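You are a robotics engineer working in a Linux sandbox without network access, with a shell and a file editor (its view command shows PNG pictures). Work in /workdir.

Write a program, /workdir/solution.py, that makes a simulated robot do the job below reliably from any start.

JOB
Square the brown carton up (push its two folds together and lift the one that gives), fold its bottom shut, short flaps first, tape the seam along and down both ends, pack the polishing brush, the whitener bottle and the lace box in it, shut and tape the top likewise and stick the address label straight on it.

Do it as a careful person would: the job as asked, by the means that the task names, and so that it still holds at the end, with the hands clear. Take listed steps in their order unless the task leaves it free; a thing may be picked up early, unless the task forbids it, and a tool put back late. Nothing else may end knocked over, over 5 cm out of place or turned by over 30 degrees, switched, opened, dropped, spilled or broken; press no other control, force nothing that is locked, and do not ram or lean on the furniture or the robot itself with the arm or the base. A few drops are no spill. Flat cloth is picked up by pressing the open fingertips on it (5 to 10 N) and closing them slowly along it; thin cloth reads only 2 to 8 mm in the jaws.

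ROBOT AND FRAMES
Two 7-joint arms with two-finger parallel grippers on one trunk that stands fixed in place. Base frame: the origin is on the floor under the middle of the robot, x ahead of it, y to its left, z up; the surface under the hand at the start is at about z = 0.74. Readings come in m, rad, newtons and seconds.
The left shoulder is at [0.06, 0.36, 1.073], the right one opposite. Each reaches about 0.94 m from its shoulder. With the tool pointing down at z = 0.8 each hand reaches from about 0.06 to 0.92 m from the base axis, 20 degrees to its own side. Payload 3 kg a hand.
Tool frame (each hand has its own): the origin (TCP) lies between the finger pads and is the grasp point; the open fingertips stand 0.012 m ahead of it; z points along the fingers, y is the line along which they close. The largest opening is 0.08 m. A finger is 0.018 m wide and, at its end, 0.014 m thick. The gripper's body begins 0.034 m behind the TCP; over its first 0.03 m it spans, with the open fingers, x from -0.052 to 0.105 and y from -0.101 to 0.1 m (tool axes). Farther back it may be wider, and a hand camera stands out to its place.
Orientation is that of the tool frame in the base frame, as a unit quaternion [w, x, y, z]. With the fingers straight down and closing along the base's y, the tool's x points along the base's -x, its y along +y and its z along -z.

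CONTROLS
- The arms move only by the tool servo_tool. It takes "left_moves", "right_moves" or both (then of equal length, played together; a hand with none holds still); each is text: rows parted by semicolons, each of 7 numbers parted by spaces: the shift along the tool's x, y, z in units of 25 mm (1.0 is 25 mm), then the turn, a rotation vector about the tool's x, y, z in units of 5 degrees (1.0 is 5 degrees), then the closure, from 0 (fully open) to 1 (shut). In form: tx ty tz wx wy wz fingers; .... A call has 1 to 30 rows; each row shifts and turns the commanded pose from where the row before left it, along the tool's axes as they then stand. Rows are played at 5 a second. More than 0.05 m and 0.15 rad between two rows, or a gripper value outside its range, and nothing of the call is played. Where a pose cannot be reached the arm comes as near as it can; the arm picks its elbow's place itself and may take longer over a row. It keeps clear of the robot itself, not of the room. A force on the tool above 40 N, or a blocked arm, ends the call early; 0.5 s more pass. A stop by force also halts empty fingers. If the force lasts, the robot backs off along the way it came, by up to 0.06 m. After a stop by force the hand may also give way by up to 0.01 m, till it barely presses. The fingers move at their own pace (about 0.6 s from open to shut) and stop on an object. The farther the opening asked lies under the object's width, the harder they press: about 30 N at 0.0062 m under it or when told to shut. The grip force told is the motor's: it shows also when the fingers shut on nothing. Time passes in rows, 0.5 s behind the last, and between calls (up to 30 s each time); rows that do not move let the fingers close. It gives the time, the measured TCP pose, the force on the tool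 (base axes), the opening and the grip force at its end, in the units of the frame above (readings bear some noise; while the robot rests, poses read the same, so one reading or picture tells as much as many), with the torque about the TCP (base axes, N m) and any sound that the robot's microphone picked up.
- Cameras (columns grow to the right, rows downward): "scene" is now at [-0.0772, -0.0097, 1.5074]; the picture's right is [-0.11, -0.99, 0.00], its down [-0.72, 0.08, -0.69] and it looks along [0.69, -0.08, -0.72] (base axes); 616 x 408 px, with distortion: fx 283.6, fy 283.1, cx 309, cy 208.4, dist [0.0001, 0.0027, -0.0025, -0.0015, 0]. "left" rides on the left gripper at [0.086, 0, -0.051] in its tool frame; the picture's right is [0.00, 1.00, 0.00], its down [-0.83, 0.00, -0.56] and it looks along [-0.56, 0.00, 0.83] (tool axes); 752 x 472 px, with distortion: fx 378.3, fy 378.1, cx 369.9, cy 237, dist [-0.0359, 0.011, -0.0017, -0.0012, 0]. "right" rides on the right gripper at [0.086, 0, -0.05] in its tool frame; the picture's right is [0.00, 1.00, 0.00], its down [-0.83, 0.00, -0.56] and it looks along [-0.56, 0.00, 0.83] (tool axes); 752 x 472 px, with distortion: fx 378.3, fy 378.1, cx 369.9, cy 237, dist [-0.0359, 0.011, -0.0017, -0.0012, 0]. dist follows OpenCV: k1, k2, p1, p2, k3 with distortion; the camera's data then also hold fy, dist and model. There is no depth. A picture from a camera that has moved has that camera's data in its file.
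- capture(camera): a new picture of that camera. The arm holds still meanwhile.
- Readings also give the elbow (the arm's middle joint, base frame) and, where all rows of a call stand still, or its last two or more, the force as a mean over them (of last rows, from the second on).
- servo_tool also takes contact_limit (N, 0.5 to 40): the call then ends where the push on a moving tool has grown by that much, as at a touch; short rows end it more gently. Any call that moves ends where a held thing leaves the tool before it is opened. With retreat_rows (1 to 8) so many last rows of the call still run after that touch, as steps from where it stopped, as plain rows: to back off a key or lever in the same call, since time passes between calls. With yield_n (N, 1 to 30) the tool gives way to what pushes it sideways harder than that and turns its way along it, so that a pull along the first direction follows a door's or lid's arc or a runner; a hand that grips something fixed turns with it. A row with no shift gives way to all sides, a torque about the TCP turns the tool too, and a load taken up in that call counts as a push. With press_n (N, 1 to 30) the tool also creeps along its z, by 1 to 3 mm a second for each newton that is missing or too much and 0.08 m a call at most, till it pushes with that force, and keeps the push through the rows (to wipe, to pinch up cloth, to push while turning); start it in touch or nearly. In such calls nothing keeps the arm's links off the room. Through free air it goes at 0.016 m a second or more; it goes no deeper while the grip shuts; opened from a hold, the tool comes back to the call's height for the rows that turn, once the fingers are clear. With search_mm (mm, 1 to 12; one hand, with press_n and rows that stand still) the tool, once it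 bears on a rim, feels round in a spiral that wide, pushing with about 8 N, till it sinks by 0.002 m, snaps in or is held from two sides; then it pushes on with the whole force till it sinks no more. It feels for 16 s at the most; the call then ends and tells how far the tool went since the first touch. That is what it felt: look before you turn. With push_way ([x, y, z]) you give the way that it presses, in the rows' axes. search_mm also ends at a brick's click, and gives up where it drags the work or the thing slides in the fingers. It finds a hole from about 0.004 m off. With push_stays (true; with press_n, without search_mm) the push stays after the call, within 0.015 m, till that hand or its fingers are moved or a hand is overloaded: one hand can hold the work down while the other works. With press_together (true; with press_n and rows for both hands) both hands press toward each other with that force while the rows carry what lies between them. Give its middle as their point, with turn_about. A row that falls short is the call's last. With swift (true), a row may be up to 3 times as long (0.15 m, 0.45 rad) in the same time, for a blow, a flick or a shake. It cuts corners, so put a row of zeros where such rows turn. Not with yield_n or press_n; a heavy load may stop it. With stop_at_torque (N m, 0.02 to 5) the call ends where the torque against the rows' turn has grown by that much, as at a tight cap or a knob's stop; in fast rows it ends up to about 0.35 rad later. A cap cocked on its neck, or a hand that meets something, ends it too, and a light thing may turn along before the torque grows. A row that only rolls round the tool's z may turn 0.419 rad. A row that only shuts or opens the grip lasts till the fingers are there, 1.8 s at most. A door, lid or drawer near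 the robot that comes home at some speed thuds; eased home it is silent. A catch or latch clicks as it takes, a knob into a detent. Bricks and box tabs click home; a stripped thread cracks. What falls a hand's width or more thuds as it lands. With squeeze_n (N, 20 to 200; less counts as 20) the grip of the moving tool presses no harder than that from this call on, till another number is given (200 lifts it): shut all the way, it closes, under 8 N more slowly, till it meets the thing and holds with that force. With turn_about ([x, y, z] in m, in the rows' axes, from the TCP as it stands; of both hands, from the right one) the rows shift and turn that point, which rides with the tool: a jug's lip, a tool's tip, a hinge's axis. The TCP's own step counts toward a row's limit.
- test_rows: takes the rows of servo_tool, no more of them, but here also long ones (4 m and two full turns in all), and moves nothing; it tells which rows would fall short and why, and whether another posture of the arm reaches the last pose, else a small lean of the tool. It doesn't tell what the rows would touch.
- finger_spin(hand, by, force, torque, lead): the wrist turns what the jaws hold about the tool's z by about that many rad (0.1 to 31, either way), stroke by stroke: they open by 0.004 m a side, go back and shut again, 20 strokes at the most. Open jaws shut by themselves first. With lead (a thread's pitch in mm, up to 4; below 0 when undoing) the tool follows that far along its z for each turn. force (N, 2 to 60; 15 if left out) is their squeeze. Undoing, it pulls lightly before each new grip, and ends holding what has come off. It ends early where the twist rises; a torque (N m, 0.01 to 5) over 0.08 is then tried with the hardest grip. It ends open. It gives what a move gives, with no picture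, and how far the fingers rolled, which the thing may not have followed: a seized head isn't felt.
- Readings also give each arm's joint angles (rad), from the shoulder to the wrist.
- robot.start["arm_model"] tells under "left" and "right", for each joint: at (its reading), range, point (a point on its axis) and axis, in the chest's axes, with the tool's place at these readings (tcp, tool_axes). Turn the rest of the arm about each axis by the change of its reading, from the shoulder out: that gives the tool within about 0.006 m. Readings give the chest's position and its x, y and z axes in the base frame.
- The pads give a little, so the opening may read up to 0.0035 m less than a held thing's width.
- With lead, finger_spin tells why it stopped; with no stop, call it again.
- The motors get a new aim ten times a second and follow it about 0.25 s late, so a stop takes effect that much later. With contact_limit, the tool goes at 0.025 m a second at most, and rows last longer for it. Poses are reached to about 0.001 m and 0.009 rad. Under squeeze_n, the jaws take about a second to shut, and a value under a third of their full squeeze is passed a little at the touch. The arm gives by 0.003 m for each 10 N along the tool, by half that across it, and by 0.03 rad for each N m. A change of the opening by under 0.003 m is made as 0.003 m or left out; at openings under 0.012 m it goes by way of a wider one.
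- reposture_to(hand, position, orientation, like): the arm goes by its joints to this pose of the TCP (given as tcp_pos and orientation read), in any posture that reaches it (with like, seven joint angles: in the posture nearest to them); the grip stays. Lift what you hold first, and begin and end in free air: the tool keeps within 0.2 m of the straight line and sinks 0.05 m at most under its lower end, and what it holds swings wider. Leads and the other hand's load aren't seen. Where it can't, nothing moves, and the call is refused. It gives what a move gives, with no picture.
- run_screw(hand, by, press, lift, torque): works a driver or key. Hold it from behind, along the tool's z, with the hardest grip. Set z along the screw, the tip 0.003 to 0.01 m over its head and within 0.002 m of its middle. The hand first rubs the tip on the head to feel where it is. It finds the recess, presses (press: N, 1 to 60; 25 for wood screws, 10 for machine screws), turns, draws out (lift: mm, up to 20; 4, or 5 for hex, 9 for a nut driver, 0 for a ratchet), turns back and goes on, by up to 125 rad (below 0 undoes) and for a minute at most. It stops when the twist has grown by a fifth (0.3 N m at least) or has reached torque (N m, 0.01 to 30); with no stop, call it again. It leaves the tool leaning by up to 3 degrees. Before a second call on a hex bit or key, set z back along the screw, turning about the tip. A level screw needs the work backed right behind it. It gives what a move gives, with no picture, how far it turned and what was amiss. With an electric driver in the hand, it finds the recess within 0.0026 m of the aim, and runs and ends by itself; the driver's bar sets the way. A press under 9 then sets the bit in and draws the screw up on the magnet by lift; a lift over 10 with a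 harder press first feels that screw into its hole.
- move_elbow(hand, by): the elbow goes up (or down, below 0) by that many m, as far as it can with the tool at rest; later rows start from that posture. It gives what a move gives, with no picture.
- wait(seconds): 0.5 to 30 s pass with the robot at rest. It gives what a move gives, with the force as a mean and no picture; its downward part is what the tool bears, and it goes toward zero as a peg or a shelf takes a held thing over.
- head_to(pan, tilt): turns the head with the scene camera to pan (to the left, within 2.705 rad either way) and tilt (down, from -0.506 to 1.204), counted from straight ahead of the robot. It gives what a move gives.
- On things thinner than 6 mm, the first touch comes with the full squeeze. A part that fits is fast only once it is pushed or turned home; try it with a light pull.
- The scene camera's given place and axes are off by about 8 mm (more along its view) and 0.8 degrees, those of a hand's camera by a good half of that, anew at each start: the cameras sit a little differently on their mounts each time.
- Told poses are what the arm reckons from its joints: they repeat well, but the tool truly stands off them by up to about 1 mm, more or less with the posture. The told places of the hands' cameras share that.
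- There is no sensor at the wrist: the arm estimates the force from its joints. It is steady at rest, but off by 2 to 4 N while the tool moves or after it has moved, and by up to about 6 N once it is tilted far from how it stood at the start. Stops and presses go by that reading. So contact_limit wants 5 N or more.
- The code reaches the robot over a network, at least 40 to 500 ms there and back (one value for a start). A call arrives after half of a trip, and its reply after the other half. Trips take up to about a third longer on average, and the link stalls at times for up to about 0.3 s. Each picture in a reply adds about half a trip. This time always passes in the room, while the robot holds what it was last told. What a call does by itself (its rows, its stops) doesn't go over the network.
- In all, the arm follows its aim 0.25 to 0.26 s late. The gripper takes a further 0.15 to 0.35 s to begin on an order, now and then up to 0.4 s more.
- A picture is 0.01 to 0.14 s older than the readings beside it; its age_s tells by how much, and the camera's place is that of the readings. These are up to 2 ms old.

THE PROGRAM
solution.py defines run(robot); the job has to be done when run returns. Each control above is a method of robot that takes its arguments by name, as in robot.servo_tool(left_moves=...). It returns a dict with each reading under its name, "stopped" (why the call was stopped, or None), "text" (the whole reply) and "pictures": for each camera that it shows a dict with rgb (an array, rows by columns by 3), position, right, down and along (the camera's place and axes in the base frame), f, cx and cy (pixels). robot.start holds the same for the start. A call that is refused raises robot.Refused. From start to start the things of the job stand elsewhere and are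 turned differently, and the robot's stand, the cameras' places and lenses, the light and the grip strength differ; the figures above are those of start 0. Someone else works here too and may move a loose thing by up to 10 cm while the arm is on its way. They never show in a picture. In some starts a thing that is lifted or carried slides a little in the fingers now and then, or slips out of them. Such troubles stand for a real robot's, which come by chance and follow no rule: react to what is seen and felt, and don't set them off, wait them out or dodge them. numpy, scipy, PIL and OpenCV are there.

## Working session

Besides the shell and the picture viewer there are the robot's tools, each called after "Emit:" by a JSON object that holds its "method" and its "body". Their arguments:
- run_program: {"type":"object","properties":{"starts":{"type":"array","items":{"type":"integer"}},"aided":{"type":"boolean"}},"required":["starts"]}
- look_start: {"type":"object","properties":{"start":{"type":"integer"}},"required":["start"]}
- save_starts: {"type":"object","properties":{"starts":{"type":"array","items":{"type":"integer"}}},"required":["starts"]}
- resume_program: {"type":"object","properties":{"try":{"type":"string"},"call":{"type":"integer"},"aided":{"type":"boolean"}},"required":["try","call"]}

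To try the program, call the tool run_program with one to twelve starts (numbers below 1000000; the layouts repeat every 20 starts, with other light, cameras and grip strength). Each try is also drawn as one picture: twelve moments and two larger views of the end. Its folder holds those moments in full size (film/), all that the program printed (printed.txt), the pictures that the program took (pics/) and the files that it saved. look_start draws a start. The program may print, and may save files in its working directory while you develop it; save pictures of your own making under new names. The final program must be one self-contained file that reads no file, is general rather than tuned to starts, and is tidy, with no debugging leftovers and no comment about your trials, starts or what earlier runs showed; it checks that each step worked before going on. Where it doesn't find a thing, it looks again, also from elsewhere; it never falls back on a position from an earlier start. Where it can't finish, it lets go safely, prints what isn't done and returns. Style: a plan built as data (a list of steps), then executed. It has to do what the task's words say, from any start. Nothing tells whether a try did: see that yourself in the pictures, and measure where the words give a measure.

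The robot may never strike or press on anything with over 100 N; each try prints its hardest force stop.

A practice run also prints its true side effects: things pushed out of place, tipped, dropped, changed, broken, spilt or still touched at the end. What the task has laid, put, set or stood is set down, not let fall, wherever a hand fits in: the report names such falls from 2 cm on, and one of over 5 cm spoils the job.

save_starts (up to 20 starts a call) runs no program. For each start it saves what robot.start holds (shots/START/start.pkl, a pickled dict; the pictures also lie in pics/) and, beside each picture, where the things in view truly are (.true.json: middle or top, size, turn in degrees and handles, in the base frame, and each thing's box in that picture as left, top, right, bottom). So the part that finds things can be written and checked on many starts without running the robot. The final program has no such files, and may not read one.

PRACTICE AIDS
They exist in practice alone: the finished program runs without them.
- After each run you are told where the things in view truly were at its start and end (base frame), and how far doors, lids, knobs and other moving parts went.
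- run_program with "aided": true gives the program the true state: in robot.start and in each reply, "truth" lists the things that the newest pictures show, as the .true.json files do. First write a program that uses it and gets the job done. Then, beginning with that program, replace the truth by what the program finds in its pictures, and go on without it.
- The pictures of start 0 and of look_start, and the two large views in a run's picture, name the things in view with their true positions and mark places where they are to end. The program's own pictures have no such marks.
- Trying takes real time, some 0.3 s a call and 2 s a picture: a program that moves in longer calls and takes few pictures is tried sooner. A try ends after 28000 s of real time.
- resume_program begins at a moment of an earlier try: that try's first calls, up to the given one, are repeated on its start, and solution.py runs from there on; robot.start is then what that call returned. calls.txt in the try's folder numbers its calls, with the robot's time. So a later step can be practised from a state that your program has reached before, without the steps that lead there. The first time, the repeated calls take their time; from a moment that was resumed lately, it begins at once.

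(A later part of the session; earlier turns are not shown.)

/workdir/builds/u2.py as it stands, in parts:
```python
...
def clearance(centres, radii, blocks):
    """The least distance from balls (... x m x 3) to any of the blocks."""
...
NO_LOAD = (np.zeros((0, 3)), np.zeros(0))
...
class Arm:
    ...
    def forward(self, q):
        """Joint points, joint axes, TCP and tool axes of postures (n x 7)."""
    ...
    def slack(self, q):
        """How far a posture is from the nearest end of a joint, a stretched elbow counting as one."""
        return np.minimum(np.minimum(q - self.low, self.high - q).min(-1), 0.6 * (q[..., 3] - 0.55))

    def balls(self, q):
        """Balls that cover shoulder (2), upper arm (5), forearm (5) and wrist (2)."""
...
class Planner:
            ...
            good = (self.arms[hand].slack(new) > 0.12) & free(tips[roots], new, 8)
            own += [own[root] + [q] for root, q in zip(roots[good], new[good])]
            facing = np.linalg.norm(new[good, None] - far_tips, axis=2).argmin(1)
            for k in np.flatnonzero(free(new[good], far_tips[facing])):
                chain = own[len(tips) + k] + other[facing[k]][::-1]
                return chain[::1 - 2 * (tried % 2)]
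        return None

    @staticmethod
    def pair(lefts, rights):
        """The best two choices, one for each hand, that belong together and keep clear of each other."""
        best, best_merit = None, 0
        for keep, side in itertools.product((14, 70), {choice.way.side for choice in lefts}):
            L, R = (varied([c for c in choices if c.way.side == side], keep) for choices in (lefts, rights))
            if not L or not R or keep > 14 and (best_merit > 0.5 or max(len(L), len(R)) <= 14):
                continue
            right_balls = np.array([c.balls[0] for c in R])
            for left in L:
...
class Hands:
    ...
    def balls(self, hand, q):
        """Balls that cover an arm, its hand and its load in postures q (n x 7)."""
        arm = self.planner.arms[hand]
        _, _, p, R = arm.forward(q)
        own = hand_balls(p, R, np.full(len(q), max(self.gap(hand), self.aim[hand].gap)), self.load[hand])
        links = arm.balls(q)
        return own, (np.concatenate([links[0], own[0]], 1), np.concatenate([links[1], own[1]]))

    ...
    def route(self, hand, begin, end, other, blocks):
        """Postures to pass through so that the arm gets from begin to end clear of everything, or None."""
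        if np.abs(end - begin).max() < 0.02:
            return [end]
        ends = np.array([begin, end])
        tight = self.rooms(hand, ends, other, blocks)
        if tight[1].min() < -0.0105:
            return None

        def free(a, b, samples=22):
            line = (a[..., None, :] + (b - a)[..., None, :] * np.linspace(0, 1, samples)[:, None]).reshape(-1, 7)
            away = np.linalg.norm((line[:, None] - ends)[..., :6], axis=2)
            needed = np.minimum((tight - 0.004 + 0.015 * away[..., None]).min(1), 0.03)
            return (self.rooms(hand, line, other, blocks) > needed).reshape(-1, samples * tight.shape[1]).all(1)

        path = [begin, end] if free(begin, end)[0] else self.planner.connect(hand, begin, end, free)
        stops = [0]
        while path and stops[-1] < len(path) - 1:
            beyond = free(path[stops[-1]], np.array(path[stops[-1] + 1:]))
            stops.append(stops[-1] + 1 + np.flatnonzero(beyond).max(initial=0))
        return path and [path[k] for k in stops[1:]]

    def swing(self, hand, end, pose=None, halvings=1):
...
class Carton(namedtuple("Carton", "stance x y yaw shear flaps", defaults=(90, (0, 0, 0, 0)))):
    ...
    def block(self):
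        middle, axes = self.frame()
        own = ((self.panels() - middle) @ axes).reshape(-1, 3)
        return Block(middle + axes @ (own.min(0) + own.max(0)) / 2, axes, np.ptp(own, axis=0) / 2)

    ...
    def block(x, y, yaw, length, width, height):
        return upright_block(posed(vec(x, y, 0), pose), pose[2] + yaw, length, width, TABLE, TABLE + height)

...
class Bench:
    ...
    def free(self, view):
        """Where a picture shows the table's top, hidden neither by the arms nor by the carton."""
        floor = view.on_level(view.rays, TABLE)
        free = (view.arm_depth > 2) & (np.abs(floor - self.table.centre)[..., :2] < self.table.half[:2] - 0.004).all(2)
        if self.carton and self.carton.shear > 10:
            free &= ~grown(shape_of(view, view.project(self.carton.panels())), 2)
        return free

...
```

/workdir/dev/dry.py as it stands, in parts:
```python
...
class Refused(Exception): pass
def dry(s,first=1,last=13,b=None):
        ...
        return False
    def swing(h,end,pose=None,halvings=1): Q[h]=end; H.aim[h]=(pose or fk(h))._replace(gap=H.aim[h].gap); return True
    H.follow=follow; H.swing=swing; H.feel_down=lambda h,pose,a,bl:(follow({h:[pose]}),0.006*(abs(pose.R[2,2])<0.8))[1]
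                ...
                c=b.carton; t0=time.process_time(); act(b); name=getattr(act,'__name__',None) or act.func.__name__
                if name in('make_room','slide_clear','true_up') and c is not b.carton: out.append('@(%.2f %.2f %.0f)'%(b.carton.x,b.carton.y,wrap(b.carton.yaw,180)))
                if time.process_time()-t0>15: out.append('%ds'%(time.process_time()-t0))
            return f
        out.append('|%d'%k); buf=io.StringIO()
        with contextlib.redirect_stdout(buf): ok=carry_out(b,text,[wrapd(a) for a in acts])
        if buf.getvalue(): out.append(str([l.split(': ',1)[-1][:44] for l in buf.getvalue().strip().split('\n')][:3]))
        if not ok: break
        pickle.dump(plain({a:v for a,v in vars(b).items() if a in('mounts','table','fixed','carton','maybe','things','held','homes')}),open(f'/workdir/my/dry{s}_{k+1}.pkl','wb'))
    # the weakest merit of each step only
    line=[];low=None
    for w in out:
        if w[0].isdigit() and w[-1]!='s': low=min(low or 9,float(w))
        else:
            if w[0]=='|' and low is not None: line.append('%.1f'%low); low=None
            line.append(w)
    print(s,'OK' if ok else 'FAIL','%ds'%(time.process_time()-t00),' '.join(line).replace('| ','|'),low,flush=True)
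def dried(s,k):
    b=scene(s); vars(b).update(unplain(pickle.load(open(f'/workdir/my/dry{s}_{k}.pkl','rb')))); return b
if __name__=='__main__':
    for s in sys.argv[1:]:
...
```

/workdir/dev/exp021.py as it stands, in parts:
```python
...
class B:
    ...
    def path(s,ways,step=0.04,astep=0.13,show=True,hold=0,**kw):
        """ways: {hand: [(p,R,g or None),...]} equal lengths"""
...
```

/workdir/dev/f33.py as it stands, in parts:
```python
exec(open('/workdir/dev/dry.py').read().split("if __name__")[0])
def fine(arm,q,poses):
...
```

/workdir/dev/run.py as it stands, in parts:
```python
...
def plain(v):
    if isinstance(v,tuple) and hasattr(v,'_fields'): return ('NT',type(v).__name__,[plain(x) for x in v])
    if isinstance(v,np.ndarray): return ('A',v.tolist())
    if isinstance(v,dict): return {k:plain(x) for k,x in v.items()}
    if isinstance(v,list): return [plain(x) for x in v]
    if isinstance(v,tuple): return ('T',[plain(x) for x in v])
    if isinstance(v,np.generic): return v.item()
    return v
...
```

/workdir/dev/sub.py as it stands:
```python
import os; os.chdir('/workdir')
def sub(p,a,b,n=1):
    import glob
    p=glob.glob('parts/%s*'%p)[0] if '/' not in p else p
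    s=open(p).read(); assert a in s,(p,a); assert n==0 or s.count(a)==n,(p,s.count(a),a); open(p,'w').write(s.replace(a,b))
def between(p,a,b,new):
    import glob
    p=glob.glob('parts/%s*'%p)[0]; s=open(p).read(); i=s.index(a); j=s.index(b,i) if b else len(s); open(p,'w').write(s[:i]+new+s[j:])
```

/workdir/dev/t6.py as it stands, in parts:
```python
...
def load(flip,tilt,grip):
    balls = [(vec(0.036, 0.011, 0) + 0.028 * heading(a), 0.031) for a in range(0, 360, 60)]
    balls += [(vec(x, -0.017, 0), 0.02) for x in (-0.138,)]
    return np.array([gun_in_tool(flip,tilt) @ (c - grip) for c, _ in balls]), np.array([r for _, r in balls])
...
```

```bash
cd /workdir && cat > dev/f60.py <<'E'
# where do carried things travel? dry run of the packing, logging loaded swings
import sys
args=sys.argv[1:]; sys.argv=sys.argv[:1]
src=open('/workdir/dev/dry.py').read().replace("if __name__=='__main__':","if False:")
src=src.replace("def swing(h,end,pose=None,halvings=1): Q[h]=end;","def swing(h,end,pose=None,halvings=1): note(b,h,Q[h],end); Q[h]=end;")
src=src.replace("pickle.dump(plain(","(lambda *a:0)(plain(").replace(",open(f'/workdir/my/dry{s}_{k+1}.pkl','wb'))",")")
exec(src)
LOG=[]
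def note(b,h,a,e):
    if h in b.held:
        p=b.planner.arms[h].forward(np.linspace(a,e,20))[2]
        key=(b.held[h][0],h)
        if not LOG or LOG[-1][0]!=key: LOG.append([key,[],0])
        LOG[-1][1].append(p); LOG[-1][2]+=np.abs(e-a).max()
for s in map(int,args):
    LOG.clear(); b=dried(s,5); b.lost={}; b.found_again={}
    dry(s,5,8,b)
    for key,P,q in LOG:
        n=len(P); P=np.concatenate(P); d=np.linalg.norm(np.diff(P,axis=0),axis=1)
        off=d[(P[1:,0]<b.edge+0.02)].sum()
        print('    %-16s %-5s legs %d joint %.1f len %.2f direct %.2f  zmax %.2f  x-edge %.2f..%.2f  y %.2f..%.2f  over floor %.2f'%(*key,n,q,d.sum(),math.dist(P[0],P[-1]),P[:,2].max(),P[:,0].min()-b.edge,P[:,0].max()-b.edge,P[:,1].min(),P[:,1].max(),off))
E
(python3 dev/f60.py 0 1 2 3 4 5 6 7 8 9 > my/a.txt 2>&1 &  python3 dev/f60.py 10 11 12 13 14 15 16 17 18 19 > my/b.txt 2>&1; wait); cat my/a.txt my/b.txt | cut -c1-200
```

```text
0 OK 18s |5 1.0 |6 0.6 |7 1.0
    lace box         left  legs 3 joint 2.4 len 0.65 direct 0.32  zmax 1.06  x-edge 0.14..0.25  y -0.19..0.16  over floor 0.00
    polishing brush  left  legs 1 joint 0.1 len 0.03 direct 0.03  zmax 0.88  x-edge 0.26..0.28  y 0.19..0.21  over floor 0.00
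    polishing brush  right legs 2 joint 3.9 len 0.51 direct 0.43  zmax 1.02  x-edge 0.16..0.26  y -0.21..0.20  over floor 0.00
    whitener bottle  right legs 2 joint 0.8 len 0.45 direct 0.25  zmax 1.09  x-edge 0.14..0.20  y -0.25..0.01  over floor 0.00
1 OK 36s |5 @(0.52 -0.12 50) 31s 0.8 |6 slid 1.0 |7 1.0
    lace box         right legs 1 joint 0.1 len 0.05 direct 0.05  zmax 0.87  x-edge 0.07..0.11  y 0.31..0.32  over floor 0.00
    lace box         left  legs 3 joint 3.3 len 1.21 direct 0.45  zmax 1.24  x-edge 0.04..0.22  y -0.21..0.31  over floor 0.00
    polishing brush  right legs 2 joint 1.0 len 0.37 direct 0.29  zmax 1.00  x-edge 0.13..0.24  y -0.13..0.12  over floor 0.00
    whitener bottle  right legs 2 joint 2.3 len 0.82 direct 0.41  zmax 1.28  x-edge 0.10..0.31  y -0.15..0.20  over floor 0.00
2 OK 18s |5 @(0.47 -0.20 50) slid 1.0 |6 slid 1.0 |7 1.0
    lace box         left  legs 4 joint 2.1 len 0.91 direct 0.32  zmax 1.14  x-edge 0.10..0.31  y -0.23..0.13  over floor 0.00
    polishing brush  right legs 3 joint 2.9 len 0.90 direct 0.25  zmax 1.08  x-edge -0.11..0.29  y -0.21..0.01  over floor 0.26
    whitener bottle  right legs 2 joint 4.3 len 0.43 direct 0.34  zmax 1.04  x-edge 0.11..0.27  y -0.23..0.04  over floor 0.00
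3 OK 9s |5 @(0.44 -0.28 30) 1.0 |6 1.0 |7 1.0
    lace box         right legs 3 joint 4.7 len 0.79 direct 0.35  zmax 1.04  x-edge 0.05..0.27  y -0.29..0.13  over floor 0.00
    polishing brush  left  legs 3 joint 3.0 len 0.75 direct 0.42  zmax 1.06  x-edge 0.14..0.35  y -0.28..0.12  over floor 0.00
    whitener bottle  right legs 2 joint 1.1 len 0.89 direct 0.20  zmax 1.35  x-edge 0.11..0.21  y -0.23..0.03  over floor 0.00
4 OK 14s |5 @(0.47 -0.20 50) 0.8 |6 1.0 |7 1.0
    lace box         right legs 1 joint 0.3 len 0.06 direct 0.06  zmax 0.87  x-edge 0.10..0.14  y 0.26..0.31  over floor 0.00
    lace box         left  legs 2 joint 2.9 len 0.93 direct 0.52  zmax 1.13  x-edge 0.15..0.33  y -0.20..0.33  over floor 0.00
    polishing brush  right legs 2 joint 2.7 len 0.58 direct 0.39  zmax 1.03  x-edge 0.12..0.25  y -0.21..0.19  over floor 0.00
    whitener bottle  right legs 1 joint 0.9 len 0.52 direct 0.49  zmax 1.04  x-edge 0.20..0.31  y -0.23..0.23  over floor 0.00
5 OK 16s |5 @(0.44 -0.28 30) slid 1.0 |6 slid 1.0 |7 1.0
    lace box         left  legs 2 joint 3.4 len 0.62 direct 0.43  zmax 1.08  x-edge 0.03..0.15  y -0.27..0.15  over floor 0.00
    polishing brush  right legs 2 joint 3.5 len 0.44 direct 0.30  zmax 1.03  x-edge 0.06..0.17  y -0.29..-0.03  over floor 0.00
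    whitener bottle  right legs 2 joint 4.1 len 0.70 direct 0.44  zmax 1.08  x-edge 0.08..0.36  y -0.33..0.09  over floor 0.00
6 OK 19s |5 @(0.54 -0.20 40) 1.0 |6 slid 1.0 |7 1.0
    lace box         left  legs 3 joint 2.0 len 0.83 direct 0.36  zmax 1.23  x-edge 0.09..0.27  y -0.19..0.14  over floor 0.00
    polishing brush  right legs 2 joint 1.4 len 1.03 direct 0.28  zmax 1.09  x-edge -0.10..0.20  y -0.21..0.28  over floor 0.30
    whitener bottle  right legs 2 joint 2.3 len 0.72 direct 0.44  zmax 1.21  x-edge 0.19..0.33  y -0.24..0.18  over floor 0.00
7 OK 17s |5 1.0 |6 1.0 |7 1.0
    lace box         left  legs 2 joint 1.4 len 0.43 direct 0.40  zmax 1.00  x-edge 0.07..0.23  y -0.19..0.15  over floor 0.00
    polishing brush  right legs 2 joint 4.2 len 0.51 direct 0.37  zmax 1.03  x-edge 0.19..0.28  y -0.21..0.13  over floor 0.00
    whitener bottle  right legs 2 joint 4.5 len 0.37 direct 0.26  zmax 1.06  x-edge 0.26..0.33  y -0.24..-0.02  over floor 0.00
8 OK 16s |5 0.9 |6 slid 1.0 |7 1.0
    lace box         right legs 1 joint 0.1 len 0.03 direct 0.03  zmax 0.87  x-edge 0.07..0.08  y 0.14..0.17  over floor 0.00
    lace box         left  legs 1 joint 1.3 len 0.45 direct 0.42  zmax 1.00  x-edge 0.08..0.25  y -0.23..0.14  over floor 0.00
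    polishing brush  right legs 2 joint 1.7 len 0.63 direct 0.38  zmax 1.09  x-edge 0.09..0.29  y -0.25..0.10  over floor 0.00
    whitener bottle  right legs 1 joint 0.9 len 0.55 direct 0.51  zmax 1.04  x-edge 0.26..0.35  y -0.28..0.22  over floor 0.00
9 OK 12s |5 @(0.45 -0.20 50) 1.0 |6 1.0 |7 1.0
    lace box         right legs 1 joint 1.3 len 0.46 direct 0.42  zmax 1.01  x-edge 0.21..0.26  y -0.21..0.20  over floor 0.00
    polishing brush  left  legs 3 joint 2.1 len 0.53 direct 0.23  zmax 1.08  x-edge 0.03..0.20  y -0.22..0.00  over floor 0.00
    whitener bottle  right legs 2 joint 1.1 len 0.63 direct 0.39  zmax 1.13  x-edge 0.08..0.28  y -0.17..0.19  over floor 0.00
10 OK 6s |5 slid 1.0 |6 slid 1.0 |7 1.0
    lace box         right legs 2 joint 1.7 len 0.51 direct 0.47  zmax 1.01  x-edge 0.15..0.29  y -0.21..0.23  over floor 0.00
    polishing brush  left  legs 3 joint 2.0 len 0.91 direct 0.26  zmax 1.11  x-edge 0.09..0.45  y -0.19..0.07  over floor 0.00
    whitener bottle  right legs 2 joint 1.1 len 0.74 direct 0.32  zmax 1.28  x-edge 0.07..0.29  y -0.16..0.10  over floor 0.00
11 OK 22s |5 @(0.54 -0.16 30) 17s 1.0 |6 slid 1.0 |7 1.0
    lace box         left  legs 2 joint 2.4 len 0.73 direct 0.33  zmax 1.24  x-edge 0.15..0.28  y -0.15..0.14  over floor 0.00
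    polishing brush  right legs 2 joint 1.5 len 0.39 direct 0.26  zmax 1.03  x-edge 0.13..0.21  y -0.17..0.06  over floor 0.00
    whitener bottle  right legs 2 joint 3.1 len 0.66 direct 0.44  zmax 1.16  x-edge 0.05..0.23  y -0.21..0.19  over floor 0.00
12 OK 13s |5 @(0.44 -0.20 60) 1.0 |6 1.0 |7 1.0
    lace box         left  legs 3 joint 1.6 len 0.70 direct 0.27  zmax 1.06  x-edge 0.19..0.42  y -0.19..0.10  over floor 0.00
    polishing brush  right legs 2 joint 1.3 len 0.48 direct 0.30  zmax 1.06  x-edge 0.10..0.27  y -0.21..0.04  over floor 0.00
    whitener bottle  left  legs 2 joint 3.3 len 0.59 direct 0.52  zmax 1.03  x-edge 0.14..0.29  y -0.23..0.26  over floor 0.00
13 OK 15s |5 @(0.47 -0.20 50) 0.7 |6 1.0 |7 1.0
    lace box         left  legs 2 joint 1.6 len 0.77 direct 0.44  zmax 1.02  x-edge 0.12..0.39  y -0.19..0.22  over floor 0.00
    polishing brush  right legs 2 joint 3.8 len 0.87 direct 0.45  zmax 1.18  x-edge 0.24..0.32  y -0.21..0.30  over floor 0.00
    whitener bottle  right legs 2 joint 4.7 len 0.53 direct 0.31  zmax 1.04  x-edge 0.11..0.27  y -0.23..0.12  over floor 0.00
14 OK 18s |5 1.0 |6 slid 1.0 |7 1.0
    lace box         left  legs 2 joint 4.0 len 1.18 direct 0.30  zmax 1.48  x-edge 0.12..0.23  y -0.19..0.08  over floor 0.00
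    polishing brush  right legs 2 joint 3.6 len 0.50 direct 0.25  zmax 1.07  x-edge 0.07..0.15  y -0.21..0.06  over floor 0.00
    whitener bottle  left  legs 2 joint 1.6 len 0.94 direct 0.44  zmax 1.33  x-edge 0.16..0.37  y -0.25..0.17  over floor 0.00
15 OK 18s |5 1.0 |6 1.0 |7 1.0
    lace box         left  legs 2 joint 2.2 len 0.92 direct 0.48  zmax 1.20  x-edge 0.20..0.48  y -0.19..0.27  over floor 0.00
    polishing brush  right legs 2 joint 2.4 len 0.50 direct 0.39  zmax 1.06  x-edge 0.09..0.22  y -0.21..0.14  over floor 0.00
    whitener bottle  right legs 2 joint 1.1 len 0.49 direct 0.29  zmax 1.13  x-edge 0.20..0.27  y -0.24..0.02  over floor 0.00
16 OK 15s |5 @(0.45 -0.20 40) 0.8 |6 1.0 |7 1.0
    lace box         right legs 1 joint 0.3 len 0.05 direct 0.05  zmax 0.87  x-edge 0.09..0.13  y 0.25..0.27  over floor 0.00
    lace box         left  legs 3 joint 3.3 len 1.05 direct 0.48  zmax 1.15  x-edge 0.14..0.34  y -0.19..0.29  over floor 0.00
    polishing brush  right legs 2 joint 4.5 len 1.06 direct 0.32  zmax 1.39  x-edge 0.10..0.24  y -0.21..0.07  over floor 0.00
    whitener bottle  left  legs 3 joint 3.6 len 1.38 direct 0.35  zmax 1.41  x-edge 0.22..0.45  y -0.24..0.34  over floor 0.00
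17 OK 15s |5 @(0.49 -0.16 50) 0.5 |6 0.8 |7 1.0
    lace box         left  legs 4 joint 3.0 len 0.93 direct 0.45  zmax 1.05  x-edge 0.08..0.36  y -0.15..0.37  over floor 0.00
    polishing brush  right legs 2 joint 1.1 len 0.48 direct 0.34  zmax 1.00  x-edge 0.14..0.22  y -0.17..0.19  over floor 0.00
    whitener bottle  right legs 2 joint 2.3 len 0.57 direct 0.51  zmax 1.05  x-edge 0.18..0.30  y -0.19..0.30  over floor 0.00
18 OK 14s |5 @(0.42 -0.20 50) 0.5 |6 1.0 |7 1.0
    lace box         left  legs 3 joint 3.1 len 1.11 direct 0.44  zmax 1.26  x-edge 0.12..0.35  y -0.19..0.27  over floor 0.00
    polishing brush  right legs 2 joint 1.8 len 0.62 direct 0.36  zmax 1.07  x-edge 0.09..0.21  y -0.21..0.18  over floor 0.00
    whitener bottle  left  legs 2 joint 3.5 len 0.86 direct 0.51  zmax 1.11  x-edge 0.21..0.36  y -0.23..0.35  over floor 0.00
19 OK 48s |5 @(0.61 -0.20 60) 44s 1.0 |6 1.0 |7 1.0
    lace box         right legs 3 joint 2.2 len 0.94 direct 0.42  zmax 1.29  x-edge 0.02..0.14  y -0.21..0.19  over floor 0.01
    polishing brush  left  legs 3 joint 1.9 len 1.05 direct 0.24  zmax 1.37  x-edge 0.06..0.15  y -0.25..0.03  over floor 0.00
    whitener bottle  right legs 2 joint 2.9 len 0.43 direct 0.33  zmax 1.06  x-edge 0.08..0.22  y -0.17..0.11  over floor 0.00
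```

```bash
cd /workdir && cp -r parts parts_u2 && python3 - <<'E'
exec(open('/workdir/dev/sub.py').read())
sub('30','''    @staticmethod
    def pair(lefts, rights):''','''    def shortened(self, hand, path, free):
        """The chain of postures, bent so that what the hand carries takes a short way and does not stray over the floor."""
        def detour(chains):
            steps = np.diff(chains, axis=1)
            q = chains[:, :-1, None] + steps[:, :, None] * np.linspace(0, 1, 8)[:, None]
            p = self.arms[hand].forward(q.reshape(-1, 7))[2].reshape(len(chains), -1, 3)
            astray = p[0, [0, -1], 0].min() - p[..., 0].min(1)
            return (np.linalg.norm(np.diff(p, axis=1), axis=2).sum(1) + 2 * astray
                    + 0.04 * np.linalg.norm(steps, axis=2).sum(1))

        chain = np.array(path)
        for spread, k in itertools.product(np.geomspace(0.3, 0.05, 14), range(1, len(path) - 1)):
            tries = np.repeat(chain[None], 80, 0)
            tries[1:, k] += (self.random.normal(0, spread, (79, 7))
                             + self.random.uniform(0, spread, (79, 1)) * (chain[k - 1] + chain[k + 1] - 2 * chain[k]))
            lengths = detour(tries)
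            better = tries[[i for i in np.argsort(lengths) if lengths[i] < lengths[0]][:16]]
            good = ((self.arms[hand].slack(better[:, k]) > 0.12)
                    & free(better[:, k - 1], better[:, k], 22, 0.045) & free(better[:, k], better[:, k + 1], 22, 0.045))
            chain = better[good][0] if good.any() else chain
        return list(chain)

    @staticmethod
    def pair(lefts, rights):''')
sub('40','def free(a, b, samples=22):','def free(a, b, samples=22, margin=0.03):')
sub('40','.min(1), 0.03)\n','.min(1), margin)\n')
sub('40','''        return path and [path[k] for k in stops[1:]]
''','''        path = path and [path[k] for k in stops]
        return path and (path if self.load[hand] is NO_LOAD else self.planner.shortened(hand, path, free))[1:]
''')
E
(python3 dev/f60.py 0 1 2 3 4 5 6 > my/a.txt 2>&1 &  python3 dev/f60.py 10 14 15 16 18 19 > my/b.txt 2>&1; wait); cat my/a.txt my/b.txt | cut -c1-200; cat runs/094_start171/printed.txt | cut -c1-120 | head -4
```

```text
0 OK 19s |5 1.0 |6 0.6 |7 1.0
    lace box         left  legs 2 joint 2.3 len 0.36 direct 0.32  zmax 1.01  x-edge 0.14..0.16  y -0.19..0.11  over floor 0.00
    polishing brush  left  legs 1 joint 0.1 len 0.03 direct 0.03  zmax 0.88  x-edge 0.26..0.28  y 0.19..0.21  over floor 0.00
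    polishing brush  right legs 2 joint 3.9 len 0.46 direct 0.43  zmax 1.01  x-edge 0.16..0.23  y -0.21..0.20  over floor 0.00
    whitener bottle  right legs 2 joint 0.5 len 0.38 direct 0.25  zmax 1.05  x-edge 0.14..0.19  y -0.25..-0.01  over floor 0.00
1 OK 39s |5 @(0.52 -0.12 50) 32s 0.8 |6 slid 1.0 |7 1.0
    lace box         right legs 1 joint 0.1 len 0.05 direct 0.05  zmax 0.87  x-edge 0.07..0.11  y 0.31..0.32  over floor 0.00
    lace box         left  legs 4 joint 3.6 len 0.50 direct 0.45  zmax 1.00  x-edge 0.11..0.22  y -0.11..0.31  over floor 0.00
    polishing brush  right legs 2 joint 1.1 len 0.36 direct 0.29  zmax 1.02  x-edge 0.17..0.24  y -0.13..0.12  over floor 0.00
    whitener bottle  right legs 2 joint 3.2 len 0.44 direct 0.41  zmax 1.05  x-edge 0.10..0.27  y -0.15..0.20  over floor 0.00
2 OK 21s |5 @(0.47 -0.20 50) slid 1.0 |6 slid 0.7 |7 1.0
    lace box         left  legs 3 joint 1.9 len 0.37 direct 0.32  zmax 1.02  x-edge 0.16..0.22  y -0.19..0.10  over floor 0.00
    polishing brush  right legs 2 joint 3.7 len 0.33 direct 0.25  zmax 1.01  x-edge 0.05..0.24  y -0.21..-0.07  over floor 0.00
    whitener bottle  right legs 2 joint 4.4 len 0.37 direct 0.34  zmax 1.04  x-edge 0.11..0.27  y -0.23..0.04  over floor 0.00
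3 OK 13s |5 @(0.44 -0.28 30) 1.0 |6 1.0 |7 1.0
    lace box         right legs 3 joint 3.8 len 0.39 direct 0.35  zmax 1.01  x-edge 0.12..0.21  y -0.29..0.02  over floor 0.00
    polishing brush  left  legs 3 joint 3.0 len 0.45 direct 0.42  zmax 1.02  x-edge 0.14..0.20  y -0.27..0.12  over floor 0.00
    whitener bottle  right legs 2 joint 1.0 len 0.23 direct 0.20  zmax 1.04  x-edge 0.11..0.18  y -0.23..-0.08  over floor 0.00
4 OK 17s |5 @(0.47 -0.20 50) 0.8 |6 1.0 |7 1.0
    lace box         right legs 1 joint 0.3 len 0.06 direct 0.06  zmax 0.87  x-edge 0.10..0.14  y 0.26..0.31  over floor 0.00
    lace box         left  legs 2 joint 3.3 len 0.72 direct 0.52  zmax 1.10  x-edge 0.15..0.24  y -0.19..0.31  over floor 0.00
    polishing brush  right legs 2 joint 2.7 len 0.41 direct 0.39  zmax 1.00  x-edge 0.12..0.24  y -0.21..0.14  over floor 0.00
    whitener bottle  right legs 1 joint 0.9 len 0.52 direct 0.49  zmax 1.05  x-edge 0.20..0.31  y -0.23..0.23  over floor 0.00
5 OK 21s |5 @(0.44 -0.28 30) slid 1.0 |6 slid 1.0 |7 1.0
    lace box         left  legs 3 joint 3.2 len 0.45 direct 0.43  zmax 1.01  x-edge 0.14..0.16  y -0.27..0.15  over floor 0.00
    polishing brush  right legs 2 joint 3.6 len 0.36 direct 0.30  zmax 1.02  x-edge 0.06..0.16  y -0.29..-0.03  over floor 0.00
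    whitener bottle  right legs 3 joint 3.7 len 0.49 direct 0.44  zmax 1.06  x-edge 0.08..0.20  y -0.33..0.09  over floor 0.00
6 OK 22s |5 @(0.54 -0.20 40) 15s 1.0 |6 slid 1.0 |7 1.0
    lace box         left  legs 2 joint 1.4 len 0.39 direct 0.36  zmax 1.01  x-edge 0.09..0.15  y -0.19..0.14  over floor 0.00
    polishing brush  right legs 2 joint 1.2 len 0.33 direct 0.28  zmax 1.00  x-edge 0.16..0.20  y -0.21..0.04  over floor 0.00
    whitener bottle  right legs 2 joint 2.0 len 0.46 direct 0.44  zmax 1.04  x-edge 0.19..0.25  y -0.24..0.18  over floor 0.00
10 OK 8s |5 slid 1.0 |6 slid 1.0 |7 1.0
    lace box         right legs 2 joint 1.8 len 0.49 direct 0.47  zmax 1.01  x-edge 0.15..0.27  y -0.21..0.23  over floor 0.00
    polishing brush  left  legs 3 joint 1.6 len 0.35 direct 0.26  zmax 1.03  x-edge 0.14..0.25  y -0.19..0.01  over floor 0.00
    whitener bottle  right legs 2 joint 1.0 len 0.34 direct 0.32  zmax 1.04  x-edge 0.07..0.22  y -0.16..0.10  over floor 0.00
14 OK 20s |5 1.0 |6 slid 1.0 |7 1.0
    lace box         left  legs 3 joint 3.3 len 0.33 direct 0.30  zmax 1.00  x-edge 0.12..0.14  y -0.19..0.08  over floor 0.00
    polishing brush  right legs 2 joint 3.6 len 0.33 direct 0.25  zmax 1.03  x-edge 0.07..0.14  y -0.21..-0.01  over floor 0.00
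    whitener bottle  left  legs 2 joint 1.3 len 0.47 direct 0.44  zmax 1.04  x-edge 0.16..0.24  y -0.25..0.17  over floor 0.00
15 OK 20s |5 1.0 |6 1.0 |7 1.0
    lace box         left  legs 3 joint 2.1 len 0.51 direct 0.48  zmax 1.02  x-edge 0.20..0.27  y -0.19..0.27  over floor 0.00
    polishing brush  right legs 2 joint 2.3 len 0.42 direct 0.39  zmax 1.01  x-edge 0.09..0.21  y -0.21..0.14  over floor 0.00
    whitener bottle  right legs 2 joint 1.3 len 0.41 direct 0.29  zmax 1.05  x-edge 0.20..0.25  y -0.24..0.04  over floor 0.00
16 OK 18s |5 @(0.45 -0.20 40) 0.8 |6 1.0 |7 1.0
    lace box         right legs 1 joint 0.3 len 0.05 direct 0.05  zmax 0.87  x-edge 0.09..0.13  y 0.25..0.27  over floor 0.00
    lace box         left  legs 3 joint 3.3 len 0.54 direct 0.48  zmax 1.02  x-edge 0.14..0.20  y -0.19..0.27  over floor 0.00
    polishing brush  right legs 2 joint 4.1 len 0.37 direct 0.32  zmax 1.01  x-edge 0.10..0.21  y -0.21..0.07  over floor 0.00
    whitener bottle  right legs 2 joint 1.5 len 0.41 direct 0.35  zmax 1.07  x-edge 0.22..0.26  y -0.24..0.09  over floor 0.00
18 OK 18s |5 @(0.42 -0.20 50) 0.5 |6 1.0 |7 1.0
    lace box         left  legs 3 joint 3.4 len 0.51 direct 0.44  zmax 1.02  x-edge 0.12..0.19  y -0.19..0.23  over floor 0.00
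    polishing brush  right legs 2 joint 1.9 len 0.39 direct 0.36  zmax 1.01  x-edge 0.09..0.19  y -0.21..0.11  over floor 0.00
    whitener bottle  left  legs 2 joint 3.5 len 0.53 direct 0.51  zmax 1.03  x-edge 0.21..0.25  y -0.23..0.27  over floor 0.00
19 OK 54s |5 @(0.61 -0.20 60) 47s 1.0 |6 1.0 |7 1.0
    lace box         right legs 3 joint 2.2 len 0.94 direct 0.42  zmax 1.29  x-edge 0.02..0.14  y -0.21..0.19  over floor 0.01
    polishing brush  left  legs 3 joint 1.8 len 0.37 direct 0.24  zmax 1.03  x-edge 0.09..0.14  y -0.19..0.03  over floor 0.00
    whitener bottle  right legs 2 joint 2.9 len 0.37 direct 0.33  zmax 1.05  x-edge 0.08..0.21  y -0.17..0.11  over floor 0.00
Trouble while trying to tape the top: the tape gun has been moved
Trouble while trying to tape the top: the right hand met something above the tape gun
Trouble while trying to tape the top: the right hand met something above the tape gun
Trouble while trying to tape the top: the right hand met something above the tape gun
```

```bash
cd /workdir && python3 - <<'E'
exec(open('/workdir/dev/sub.py').read())
sub('40','def free(a, b, samples=22, margin=0.03):','def free(a, b, samples=22, margin=0.03, growth=0.015):')
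sub('40','+ 0.015 * away[..., None]','+ growth * away[..., None]')
sub('40','''        return path and (path if self.load[hand] is NO_LOAD else self.planner.shortened(hand, path, free))[1:]
''','''        if path and self.load[hand] is not NO_LOAD:
            path = self.planner.shortened(hand, path, partial(free, margin=0.04, growth=0.1))
        return path and path[1:]
''')
sub('30','''            good = ((self.arms[hand].slack(better[:, k]) > 0.12)
                    & free(better[:, k - 1], better[:, k], 22, 0.045) & free(better[:, k], better[:, k + 1], 22, 0.045))
''','''            before, bent, after = better[:, k - 1:k + 2].swapaxes(0, 1)
            good = (self.arms[hand].slack(bent) > 0.12) & free(before, bent) & free(bent, after)
''')
s=open('dev/f60.py').read()
s=s.replace("LOG.append([key,[],0])","LOG.append([key,[],0,[]])")
s=s.replace("        LOG[-1][1].append(p);","        own=b.hands.balls(h,np.linspace(a,e,20))[0]; LOG[-1][3].append(clearance(*own,[b.carton.block()]))\n        LOG[-1][1].append(p);")
s=s.replace("for key,P,q in LOG:","for key,P,q,C in LOG:").replace("        off=","        C=np.concatenate(C); r=np.linalg.norm((P-P[-1])[:,:2],axis=1); cl=' clear end %.3f  beyond 4cm %.3f'%(C[-1],C[r>0.04].min(initial=1))\n        off=").replace("P[:,1].max(),off))","P[:,1].max(),off)+cl)")
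open('dev/f60.py','w').write(s)
E
(python3 dev/f60.py 0 2 3 4 5 6 > my/a.txt 2>&1 &  python3 dev/f60.py 10 14 15 16 18 > my/b.txt 2>&1; wait); cat my/a.txt my/b.txt | cut -c1-200 | sed 's/x-edge.*over/over/'
```

```text
0 OK 21s |5 1.0 |6 0.6 |7 1.0
    lace box         left  legs 2 joint 2.4 len 0.37 direct 0.32  zmax 1.02  over floor 0.00 clear end 0.032  beyond 4cm 0.046
    polishing brush  left  legs 1 joint 0.1 len 0.03 direct 0.03  zmax 0.88  over floor 0.00 clear end 0.186  beyond 4cm 1.000
    polishing brush  right legs 2 joint 3.9 len 0.53 direct 0.43  zmax 1.01  over floor 0.00 clear end 0.028  beyond 4cm 0.036
    whitener bottle  right legs 2 joint 0.6 len 0.40 direct 0.25  zmax 1.06  over floor 0.00 clear end 0.035  beyond 4cm 0.033
2 OK 20s |5 @(0.47 -0.20 50) slid 1.0 |6 slid 0.7 |7 1.0
    lace box         left  legs 3 joint 1.9 len 0.37 direct 0.32  zmax 1.02  over floor 0.00 clear end 0.032  beyond 4cm 0.043
    polishing brush  right legs 2 joint 3.7 len 0.41 direct 0.25  zmax 1.07  over floor 0.00 clear end 0.028  beyond 4cm 0.017
    whitener bottle  right legs 2 joint 4.4 len 0.40 direct 0.34  zmax 1.07  over floor 0.00 clear end 0.035  beyond 4cm 0.045
3 OK 12s |5 @(0.44 -0.28 30) 1.0 |6 1.0 |7 1.0
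    lace box         right legs 3 joint 4.0 len 0.42 direct 0.35  zmax 1.04  over floor 0.00 clear end 0.032  beyond 4cm 0.040
    polishing brush  left  legs 3 joint 3.6 len 0.75 direct 0.42  zmax 1.15  over floor 0.00 clear end 0.028  beyond 4cm 0.032
    whitener bottle  right legs 2 joint 0.8 len 0.24 direct 0.20  zmax 1.06  over floor 0.00 clear end 0.035  beyond 4cm 0.041
4 OK 15s |5 @(0.47 -0.20 50) 0.8 |6 1.0 |7 1.0
    lace box         right legs 1 joint 0.3 len 0.06 direct 0.06  zmax 0.87  over floor 0.00 clear end 0.278  beyond 4cm 0.254
    lace box         left  legs 2 joint 3.0 len 0.89 direct 0.52  zmax 1.12  over floor 0.00 clear end 0.032  beyond 4cm 0.094
    polishing brush  right legs 2 joint 2.7 len 0.47 direct 0.39  zmax 1.07  over floor 0.00 clear end 0.028  beyond 4cm 0.040
    whitener bottle  right legs 1 joint 0.9 len 0.52 direct 0.49  zmax 1.05  over floor 0.00 clear end 0.035  beyond 4cm 0.044
5 OK 21s |5 @(0.44 -0.28 30) slid 1.0 |6 slid 1.0 |7 1.0
    lace box         left  legs 3 joint 3.2 len 0.46 direct 0.43  zmax 1.02  over floor 0.00 clear end 0.032  beyond 4cm 0.049
    polishing brush  right legs 2 joint 3.7 len 0.46 direct 0.30  zmax 1.06  over floor 0.00 clear end 0.028  beyond 4cm 0.043
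    whitener bottle  right legs 3 joint 3.7 len 0.52 direct 0.44  zmax 1.07  over floor 0.00 clear end 0.035  beyond 4cm 0.041
6 OK 23s |5 @(0.54 -0.20 40) 16s 1.0 |6 slid 1.0 |7 1.0
    lace box         left  legs 2 joint 1.8 len 0.40 direct 0.36  zmax 1.02  over floor 0.00 clear end 0.032  beyond 4cm 0.052
    polishing brush  right legs 2 joint 1.2 len 0.45 direct 0.28  zmax 1.09  over floor 0.00 clear end 0.028  beyond 4cm 0.020
    whitener bottle  right legs 2 joint 1.8 len 0.50 direct 0.44  zmax 1.04  over floor 0.00 clear end 0.035  beyond 4cm 0.036
10 OK 9s |5 slid 1.0 |6 slid 1.0 |7 1.0
    lace box         right legs 2 joint 1.7 len 0.51 direct 0.47  zmax 1.01  over floor 0.00 clear end 0.032  beyond 4cm 0.039
    polishing brush  left  legs 3 joint 1.7 len 0.36 direct 0.26  zmax 1.05  over floor 0.00 clear end 0.028  beyond 4cm 0.040
    whitener bottle  right legs 2 joint 1.6 len 0.34 direct 0.32  zmax 1.03  over floor 0.00 clear end 0.035  beyond 4cm 0.030
14 OK 21s |5 1.0 |6 slid 1.0 |7 1.0
    lace box         left  legs 3 joint 3.3 len 0.35 direct 0.30  zmax 1.02  over floor 0.00 clear end 0.032  beyond 4cm 0.041
    polishing brush  right legs 2 joint 3.6 len 0.46 direct 0.25  zmax 1.08  over floor 0.00 clear end 0.028  beyond 4cm 0.021
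    whitener bottle  left  legs 2 joint 2.0 len 0.47 direct 0.44  zmax 1.05  over floor 0.00 clear end 0.034  beyond 4cm 0.042
15 OK 21s |5 15s 1.0 |6 1.0 |7 1.0
    lace box         left  legs 3 joint 2.0 len 0.51 direct 0.48  zmax 1.02  over floor 0.00 clear end 0.032  beyond 4cm 0.048
    polishing brush  right legs 2 joint 2.3 len 0.48 direct 0.39  zmax 1.06  over floor 0.00 clear end 0.028  beyond 4cm 0.040
    whitener bottle  right legs 2 joint 1.3 len 0.41 direct 0.29  zmax 1.05  over floor 0.00 clear end 0.035  beyond 4cm 0.033
16 OK 17s |5 @(0.45 -0.20 40) 0.8 |6 1.0 |7 1.0
    lace box         right legs 1 joint 0.3 len 0.05 direct 0.05  zmax 0.87  over floor 0.00 clear end 0.235  beyond 4cm 0.240
    lace box         left  legs 3 joint 3.4 len 0.55 direct 0.48  zmax 1.03  over floor 0.00 clear end 0.032  beyond 4cm 0.044
    polishing brush  right legs 2 joint 4.1 len 0.39 direct 0.32  zmax 1.02  over floor 0.00 clear end 0.028  beyond 4cm 0.040
    whitener bottle  right legs 2 joint 1.5 len 0.44 direct 0.35  zmax 1.09  over floor 0.00 clear end 0.035  beyond 4cm 0.042
18 OK 18s |5 @(0.42 -0.20 50) 0.5 |6 1.0 |7 1.0
    lace box         left  legs 3 joint 3.6 len 0.54 direct 0.44  zmax 1.05  over floor 0.00 clear end 0.032  beyond 4cm 0.042
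    polishing brush  right legs 2 joint 1.8 len 0.40 direct 0.36  zmax 1.03  over floor 0.00 clear end 0.028  beyond 4cm 0.042
    whitener bottle  left  legs 2 joint 3.5 len 0.54 direct 0.51  zmax 1.05  over floor 0.00 clear end 0.034  beyond 4cm 0.043
```

```bash
cd /workdir && sed -n 85,146p parts/72_square.py; grep -n "def fetching_ways" -A22 parts/50_ways.py; cat parts/78_label.py
```

```text
    for attempt in range(7):
        carton = bench.carton
        if carton.stance != LYING or (standing_plan(bench, carton, 6)[0] > 0.1 if carton.shear > 15 else
                                      opening_merit(bench, carton) > 0.45):
            return
        merit, path = best_of(slides(bench), rate, 1000)
        if merit < 0.45 and attempt < 4 and give_way(bench):
            continue
        if not path:
            break
        if len(path) == 1:
            return
        tracks = bench.begin(dragging_plan(bench, path, 12))
        bench.expect(path[-1], *path[1:-1:3], path[-1]._replace(shear=min(carton.shear, 8)))
        hands.alight({h: poses[1] for h, poses in tracks.items()})
        hands.play(tracks, 2, -1, step=0.012, swing=0.05, hold=1)
        hands.play(tracks, -1)
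        bench.locate()
    raise Trouble("there is no room to open the carton")


def open_carton(bench):
    hands, flat = bench.hands, bench.carton
    if flat.shear > 15:
        return
    tracks = bench.begin(bench.choose(for_both(opening_ways, flat), each=THOROUGH))
    bench.expect(opened(flat), *(opened(flat)._replace(shear=shear) for shear in (10, 15, 20, 30, 36)))
    hands.alight({h: poses[1] for h, poses in tracks.items()})
    hands.play(tracks, 2, 3, step=0.004, hold=1)
    hands.play(tracks, 3, 7, step=0.005)
    hands.play(tracks, 7, 14, step=0.012, hold=8)
    hands.play(tracks, 14, -1, step=0.012)
    hands.play(tracks, -1)
    if bench.locate().shear < 15:
        raise Trouble("the carton did not open")


def stand_up(bench):
    hands, lying = bench.hands, bench.carton
    if lying.stance != LYING:
        return
    *rated, goal = standing_plan(bench, lying, THOROUGH // 3)
    tracks = bench.begin(rated)
    bench.expect(goal, *(goal._replace(shear=shear) for shear in (18, 24, 36, 42, 50)))
    hands.play(tracks, 1, 4, step=0.02)
    hands.play(tracks, 4, 13, step=0.012, hold=3)
    check_pinch(hands, tracks)
    hands.play(tracks, 13, -3, step=0.015, hold=3)
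    hands.play(tracks, -3, -2, step=0.004, hold=1)
    hands.play(tracks, -2, -1, hold=3)
    hands.play(tracks, -1)
    if bench.locate().stance == LYING:
        raise Trouble("the carton did not stand up")


def check_pinch(hands, tracks):
    for hand in tracks:
        if hands.aim[hand].gap == 0 and not 0.0012 < hands.gap(hand) < 0.007:
            raise Trouble(f"the {hand} hand missed the flap")


143:def fetching_ways(pose, grips):
144-    """The hand comes down on a thing that stands at a pose."""
145-    holds = [Pose(posed(grip.point, pose), turn(Z, pose[2]) @ grip.axes, min(grip.width + 0.036, 0.072)) for grip in grips]
146-    return [Way([shifted(hold, 0.11 * Z), hold], note=grip) for hold, grip in zip(holds, grips)]
147-
148-
149-def gazing_ways(target, slant):
150-    """The hand's camera looks down on a point of the table."""
151-    return [Way([placed(vec(*target[:2], TABLE) - 0.42 * leaning(heading(a), slant),
152-                        tool_axes(leaning(heading(a), slant - 28), heading(a)), CAMERA, OPEN)]) for a in FULL_TURN]
153-
154-
155-def sliding_ways(top, by):
156-    """The shut fingers press on a thing's top and slide it along."""
157-    return [Way(with_hover([placed(point, tool_axes(-Z, heading(yaw)), TIP * Z, 0.0) for point in (top, top + by)], 0.08))
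158-            for yaw in FULL_TURN]
159-
160-
161-def tipping_ways(pose):
162-    """The fingers take the top of the tape roll, lean the gun over towards its plate and slide off."""
163-    pivot, ways = vec(0.03, 0.03, TABLE), []
164-    for camera, angle in itertools.product((1, -1), (45, 33)):
165-        leans = [turn(X, -angle * k) for k in (0, 0, 0.5, 1, 1)]


def laying_plan(bench, carton, hand, camera, each):
    ways = {hand: laying_ways(carton, camera), OTHER[hand]: pinning_ways(carton)}
    return bench.choose(ways, [carton.block()], each=each // 2, load=NO_LOAD)


def labelling_plan(bench, carton, each):
    """The merit, the hand, and the side of its camera with which the label can be both peeled off and laid on."""
    pose, best = bench.things[LABEL], (0, None, None)
    for hand, camera in itertools.product(HANDS, (1, -1)):
        merit = bench.choose({hand: peeling_ways(pose, camera)}, [*blocks_of(LABEL, pose), carton.block()], [LABEL], each)[0]
        if merit > best[0]:
            merit = min(merit, laying_plan(bench, carton, hand, camera, each)[0])
            best = max(best, (merit, hand, camera), key=lambda plan: plan[0])
    return best


def labelling_merit(bench, carton, to_beat, each):
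    return labelling_plan(bench, carton, each)[0] if LABEL in bench.things else 1


def peel_label(bench):
    if LABEL not in bench.things:
        return
    hands, pose = bench.hands, bench.things[LABEL]
    _, hand, camera = labelling_plan(bench, bench.carton, THOROUGH)
    if not hand:
        raise Trouble("no hand can bring the label to the carton")
    feeder = blocks_of(LABEL, pose)
    tracks = bench.begin(bench.choose({hand: peeling_ways(pose, camera)}, [*feeder, bench.carton.block()], [LABEL], THOROUGH))
    hands.play(tracks, 1, 2, step=0.015)
    hands.play(tracks, 2, 4, step=0.005, hold=1)
    hands.play(tracks, 4, 5, hold=5, squeeze_n=FIRM)
    if not 0.0001 < hands.gap(hand) < 0.002:
        raise Trouble(f"the {hand} hand missed the label's tab")
    hands.play(tracks, 5, 6, step=0.005)
    hands.play(tracks, 6, step=0.012, hold=1)
    if hands.gap(hand) < 0.0001:
        raise Trouble("the label slipped from the fingers")
    del bench.things[LABEL]
    bench.fixed += feeder
    bench.held[hand], hands.load[hand] = (LABEL, camera, pose), LABEL_LOAD


def lay_label(bench):
    hands = bench.hands
    for hand, (_, camera, _) in list(bench.held.items()):
        tracks = bench.begin(laying_plan(bench, bench.carton, hand, camera, 2 * THOROUGH))
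        hands.play(tracks, 1, 2, step=0.008)
        hands.play(tracks, 2, 6, step=0.004)
        hands.play(tracks, 6, 7, step=0.02)
        hands.play(tracks, 7, 8, step=0.003, hold=2)
        hands.play(tracks, 8, 9, hold=3)
        del bench.held[hand]
        hands.load[hand] = NO_LOAD
        hands.play(tracks, 9, 10, step=0.004, hold=2)
        hands.play(tracks, 10, step=0.015)
    label_on_top(bench)


def label_on_top(bench):
    """The pose of the label where it lies flat on the carton."""
    carton = bench.locate()
    view = bench.view()
    top = shape_of(view, [view.project(carton.ring(0.01, CARD))])
    up = RIM[carton.stance] + CARD - TABLE
    kind = Kind([prism(0, 0, LABEL_LENGTH, 0.076, up, up + 0.0005)], white, (carton.yaw,))
    for seen in sightings(view, kind, top & (view.arm_depth > 2)):
        if seen.match > 0.78:
            return seen.pose
    raise Trouble("the label does not lie flat on the carton")


def press_label(bench):
    hands, pose = bench.hands, label_on_top(bench)
    rated = bench.choose_either(dabbing_ways(bench.carton, pose), bulk=[bench.carton.block()], each=THOROUGH)
    (hand, poses), = bench.begin(rated).items()
    height = hands.feel_down(hand, poses[1], 0.008, 0.012)
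    ups = (0.008, *np.linspace(0.003, -0.006, 7), -0.006, 0, 0.008)
    hands.move(hand, *(shifted(dab, (height + up) * Z) for dab in poses[1:-1] for up in ups), step=0.01)
    hands.move(hand, poses[-1], step=0.02)
    if abs(wrap(label_on_top(bench)[2] - bench.carton.yaw, 180)) > 6:
        print("The label sits askew.")
```

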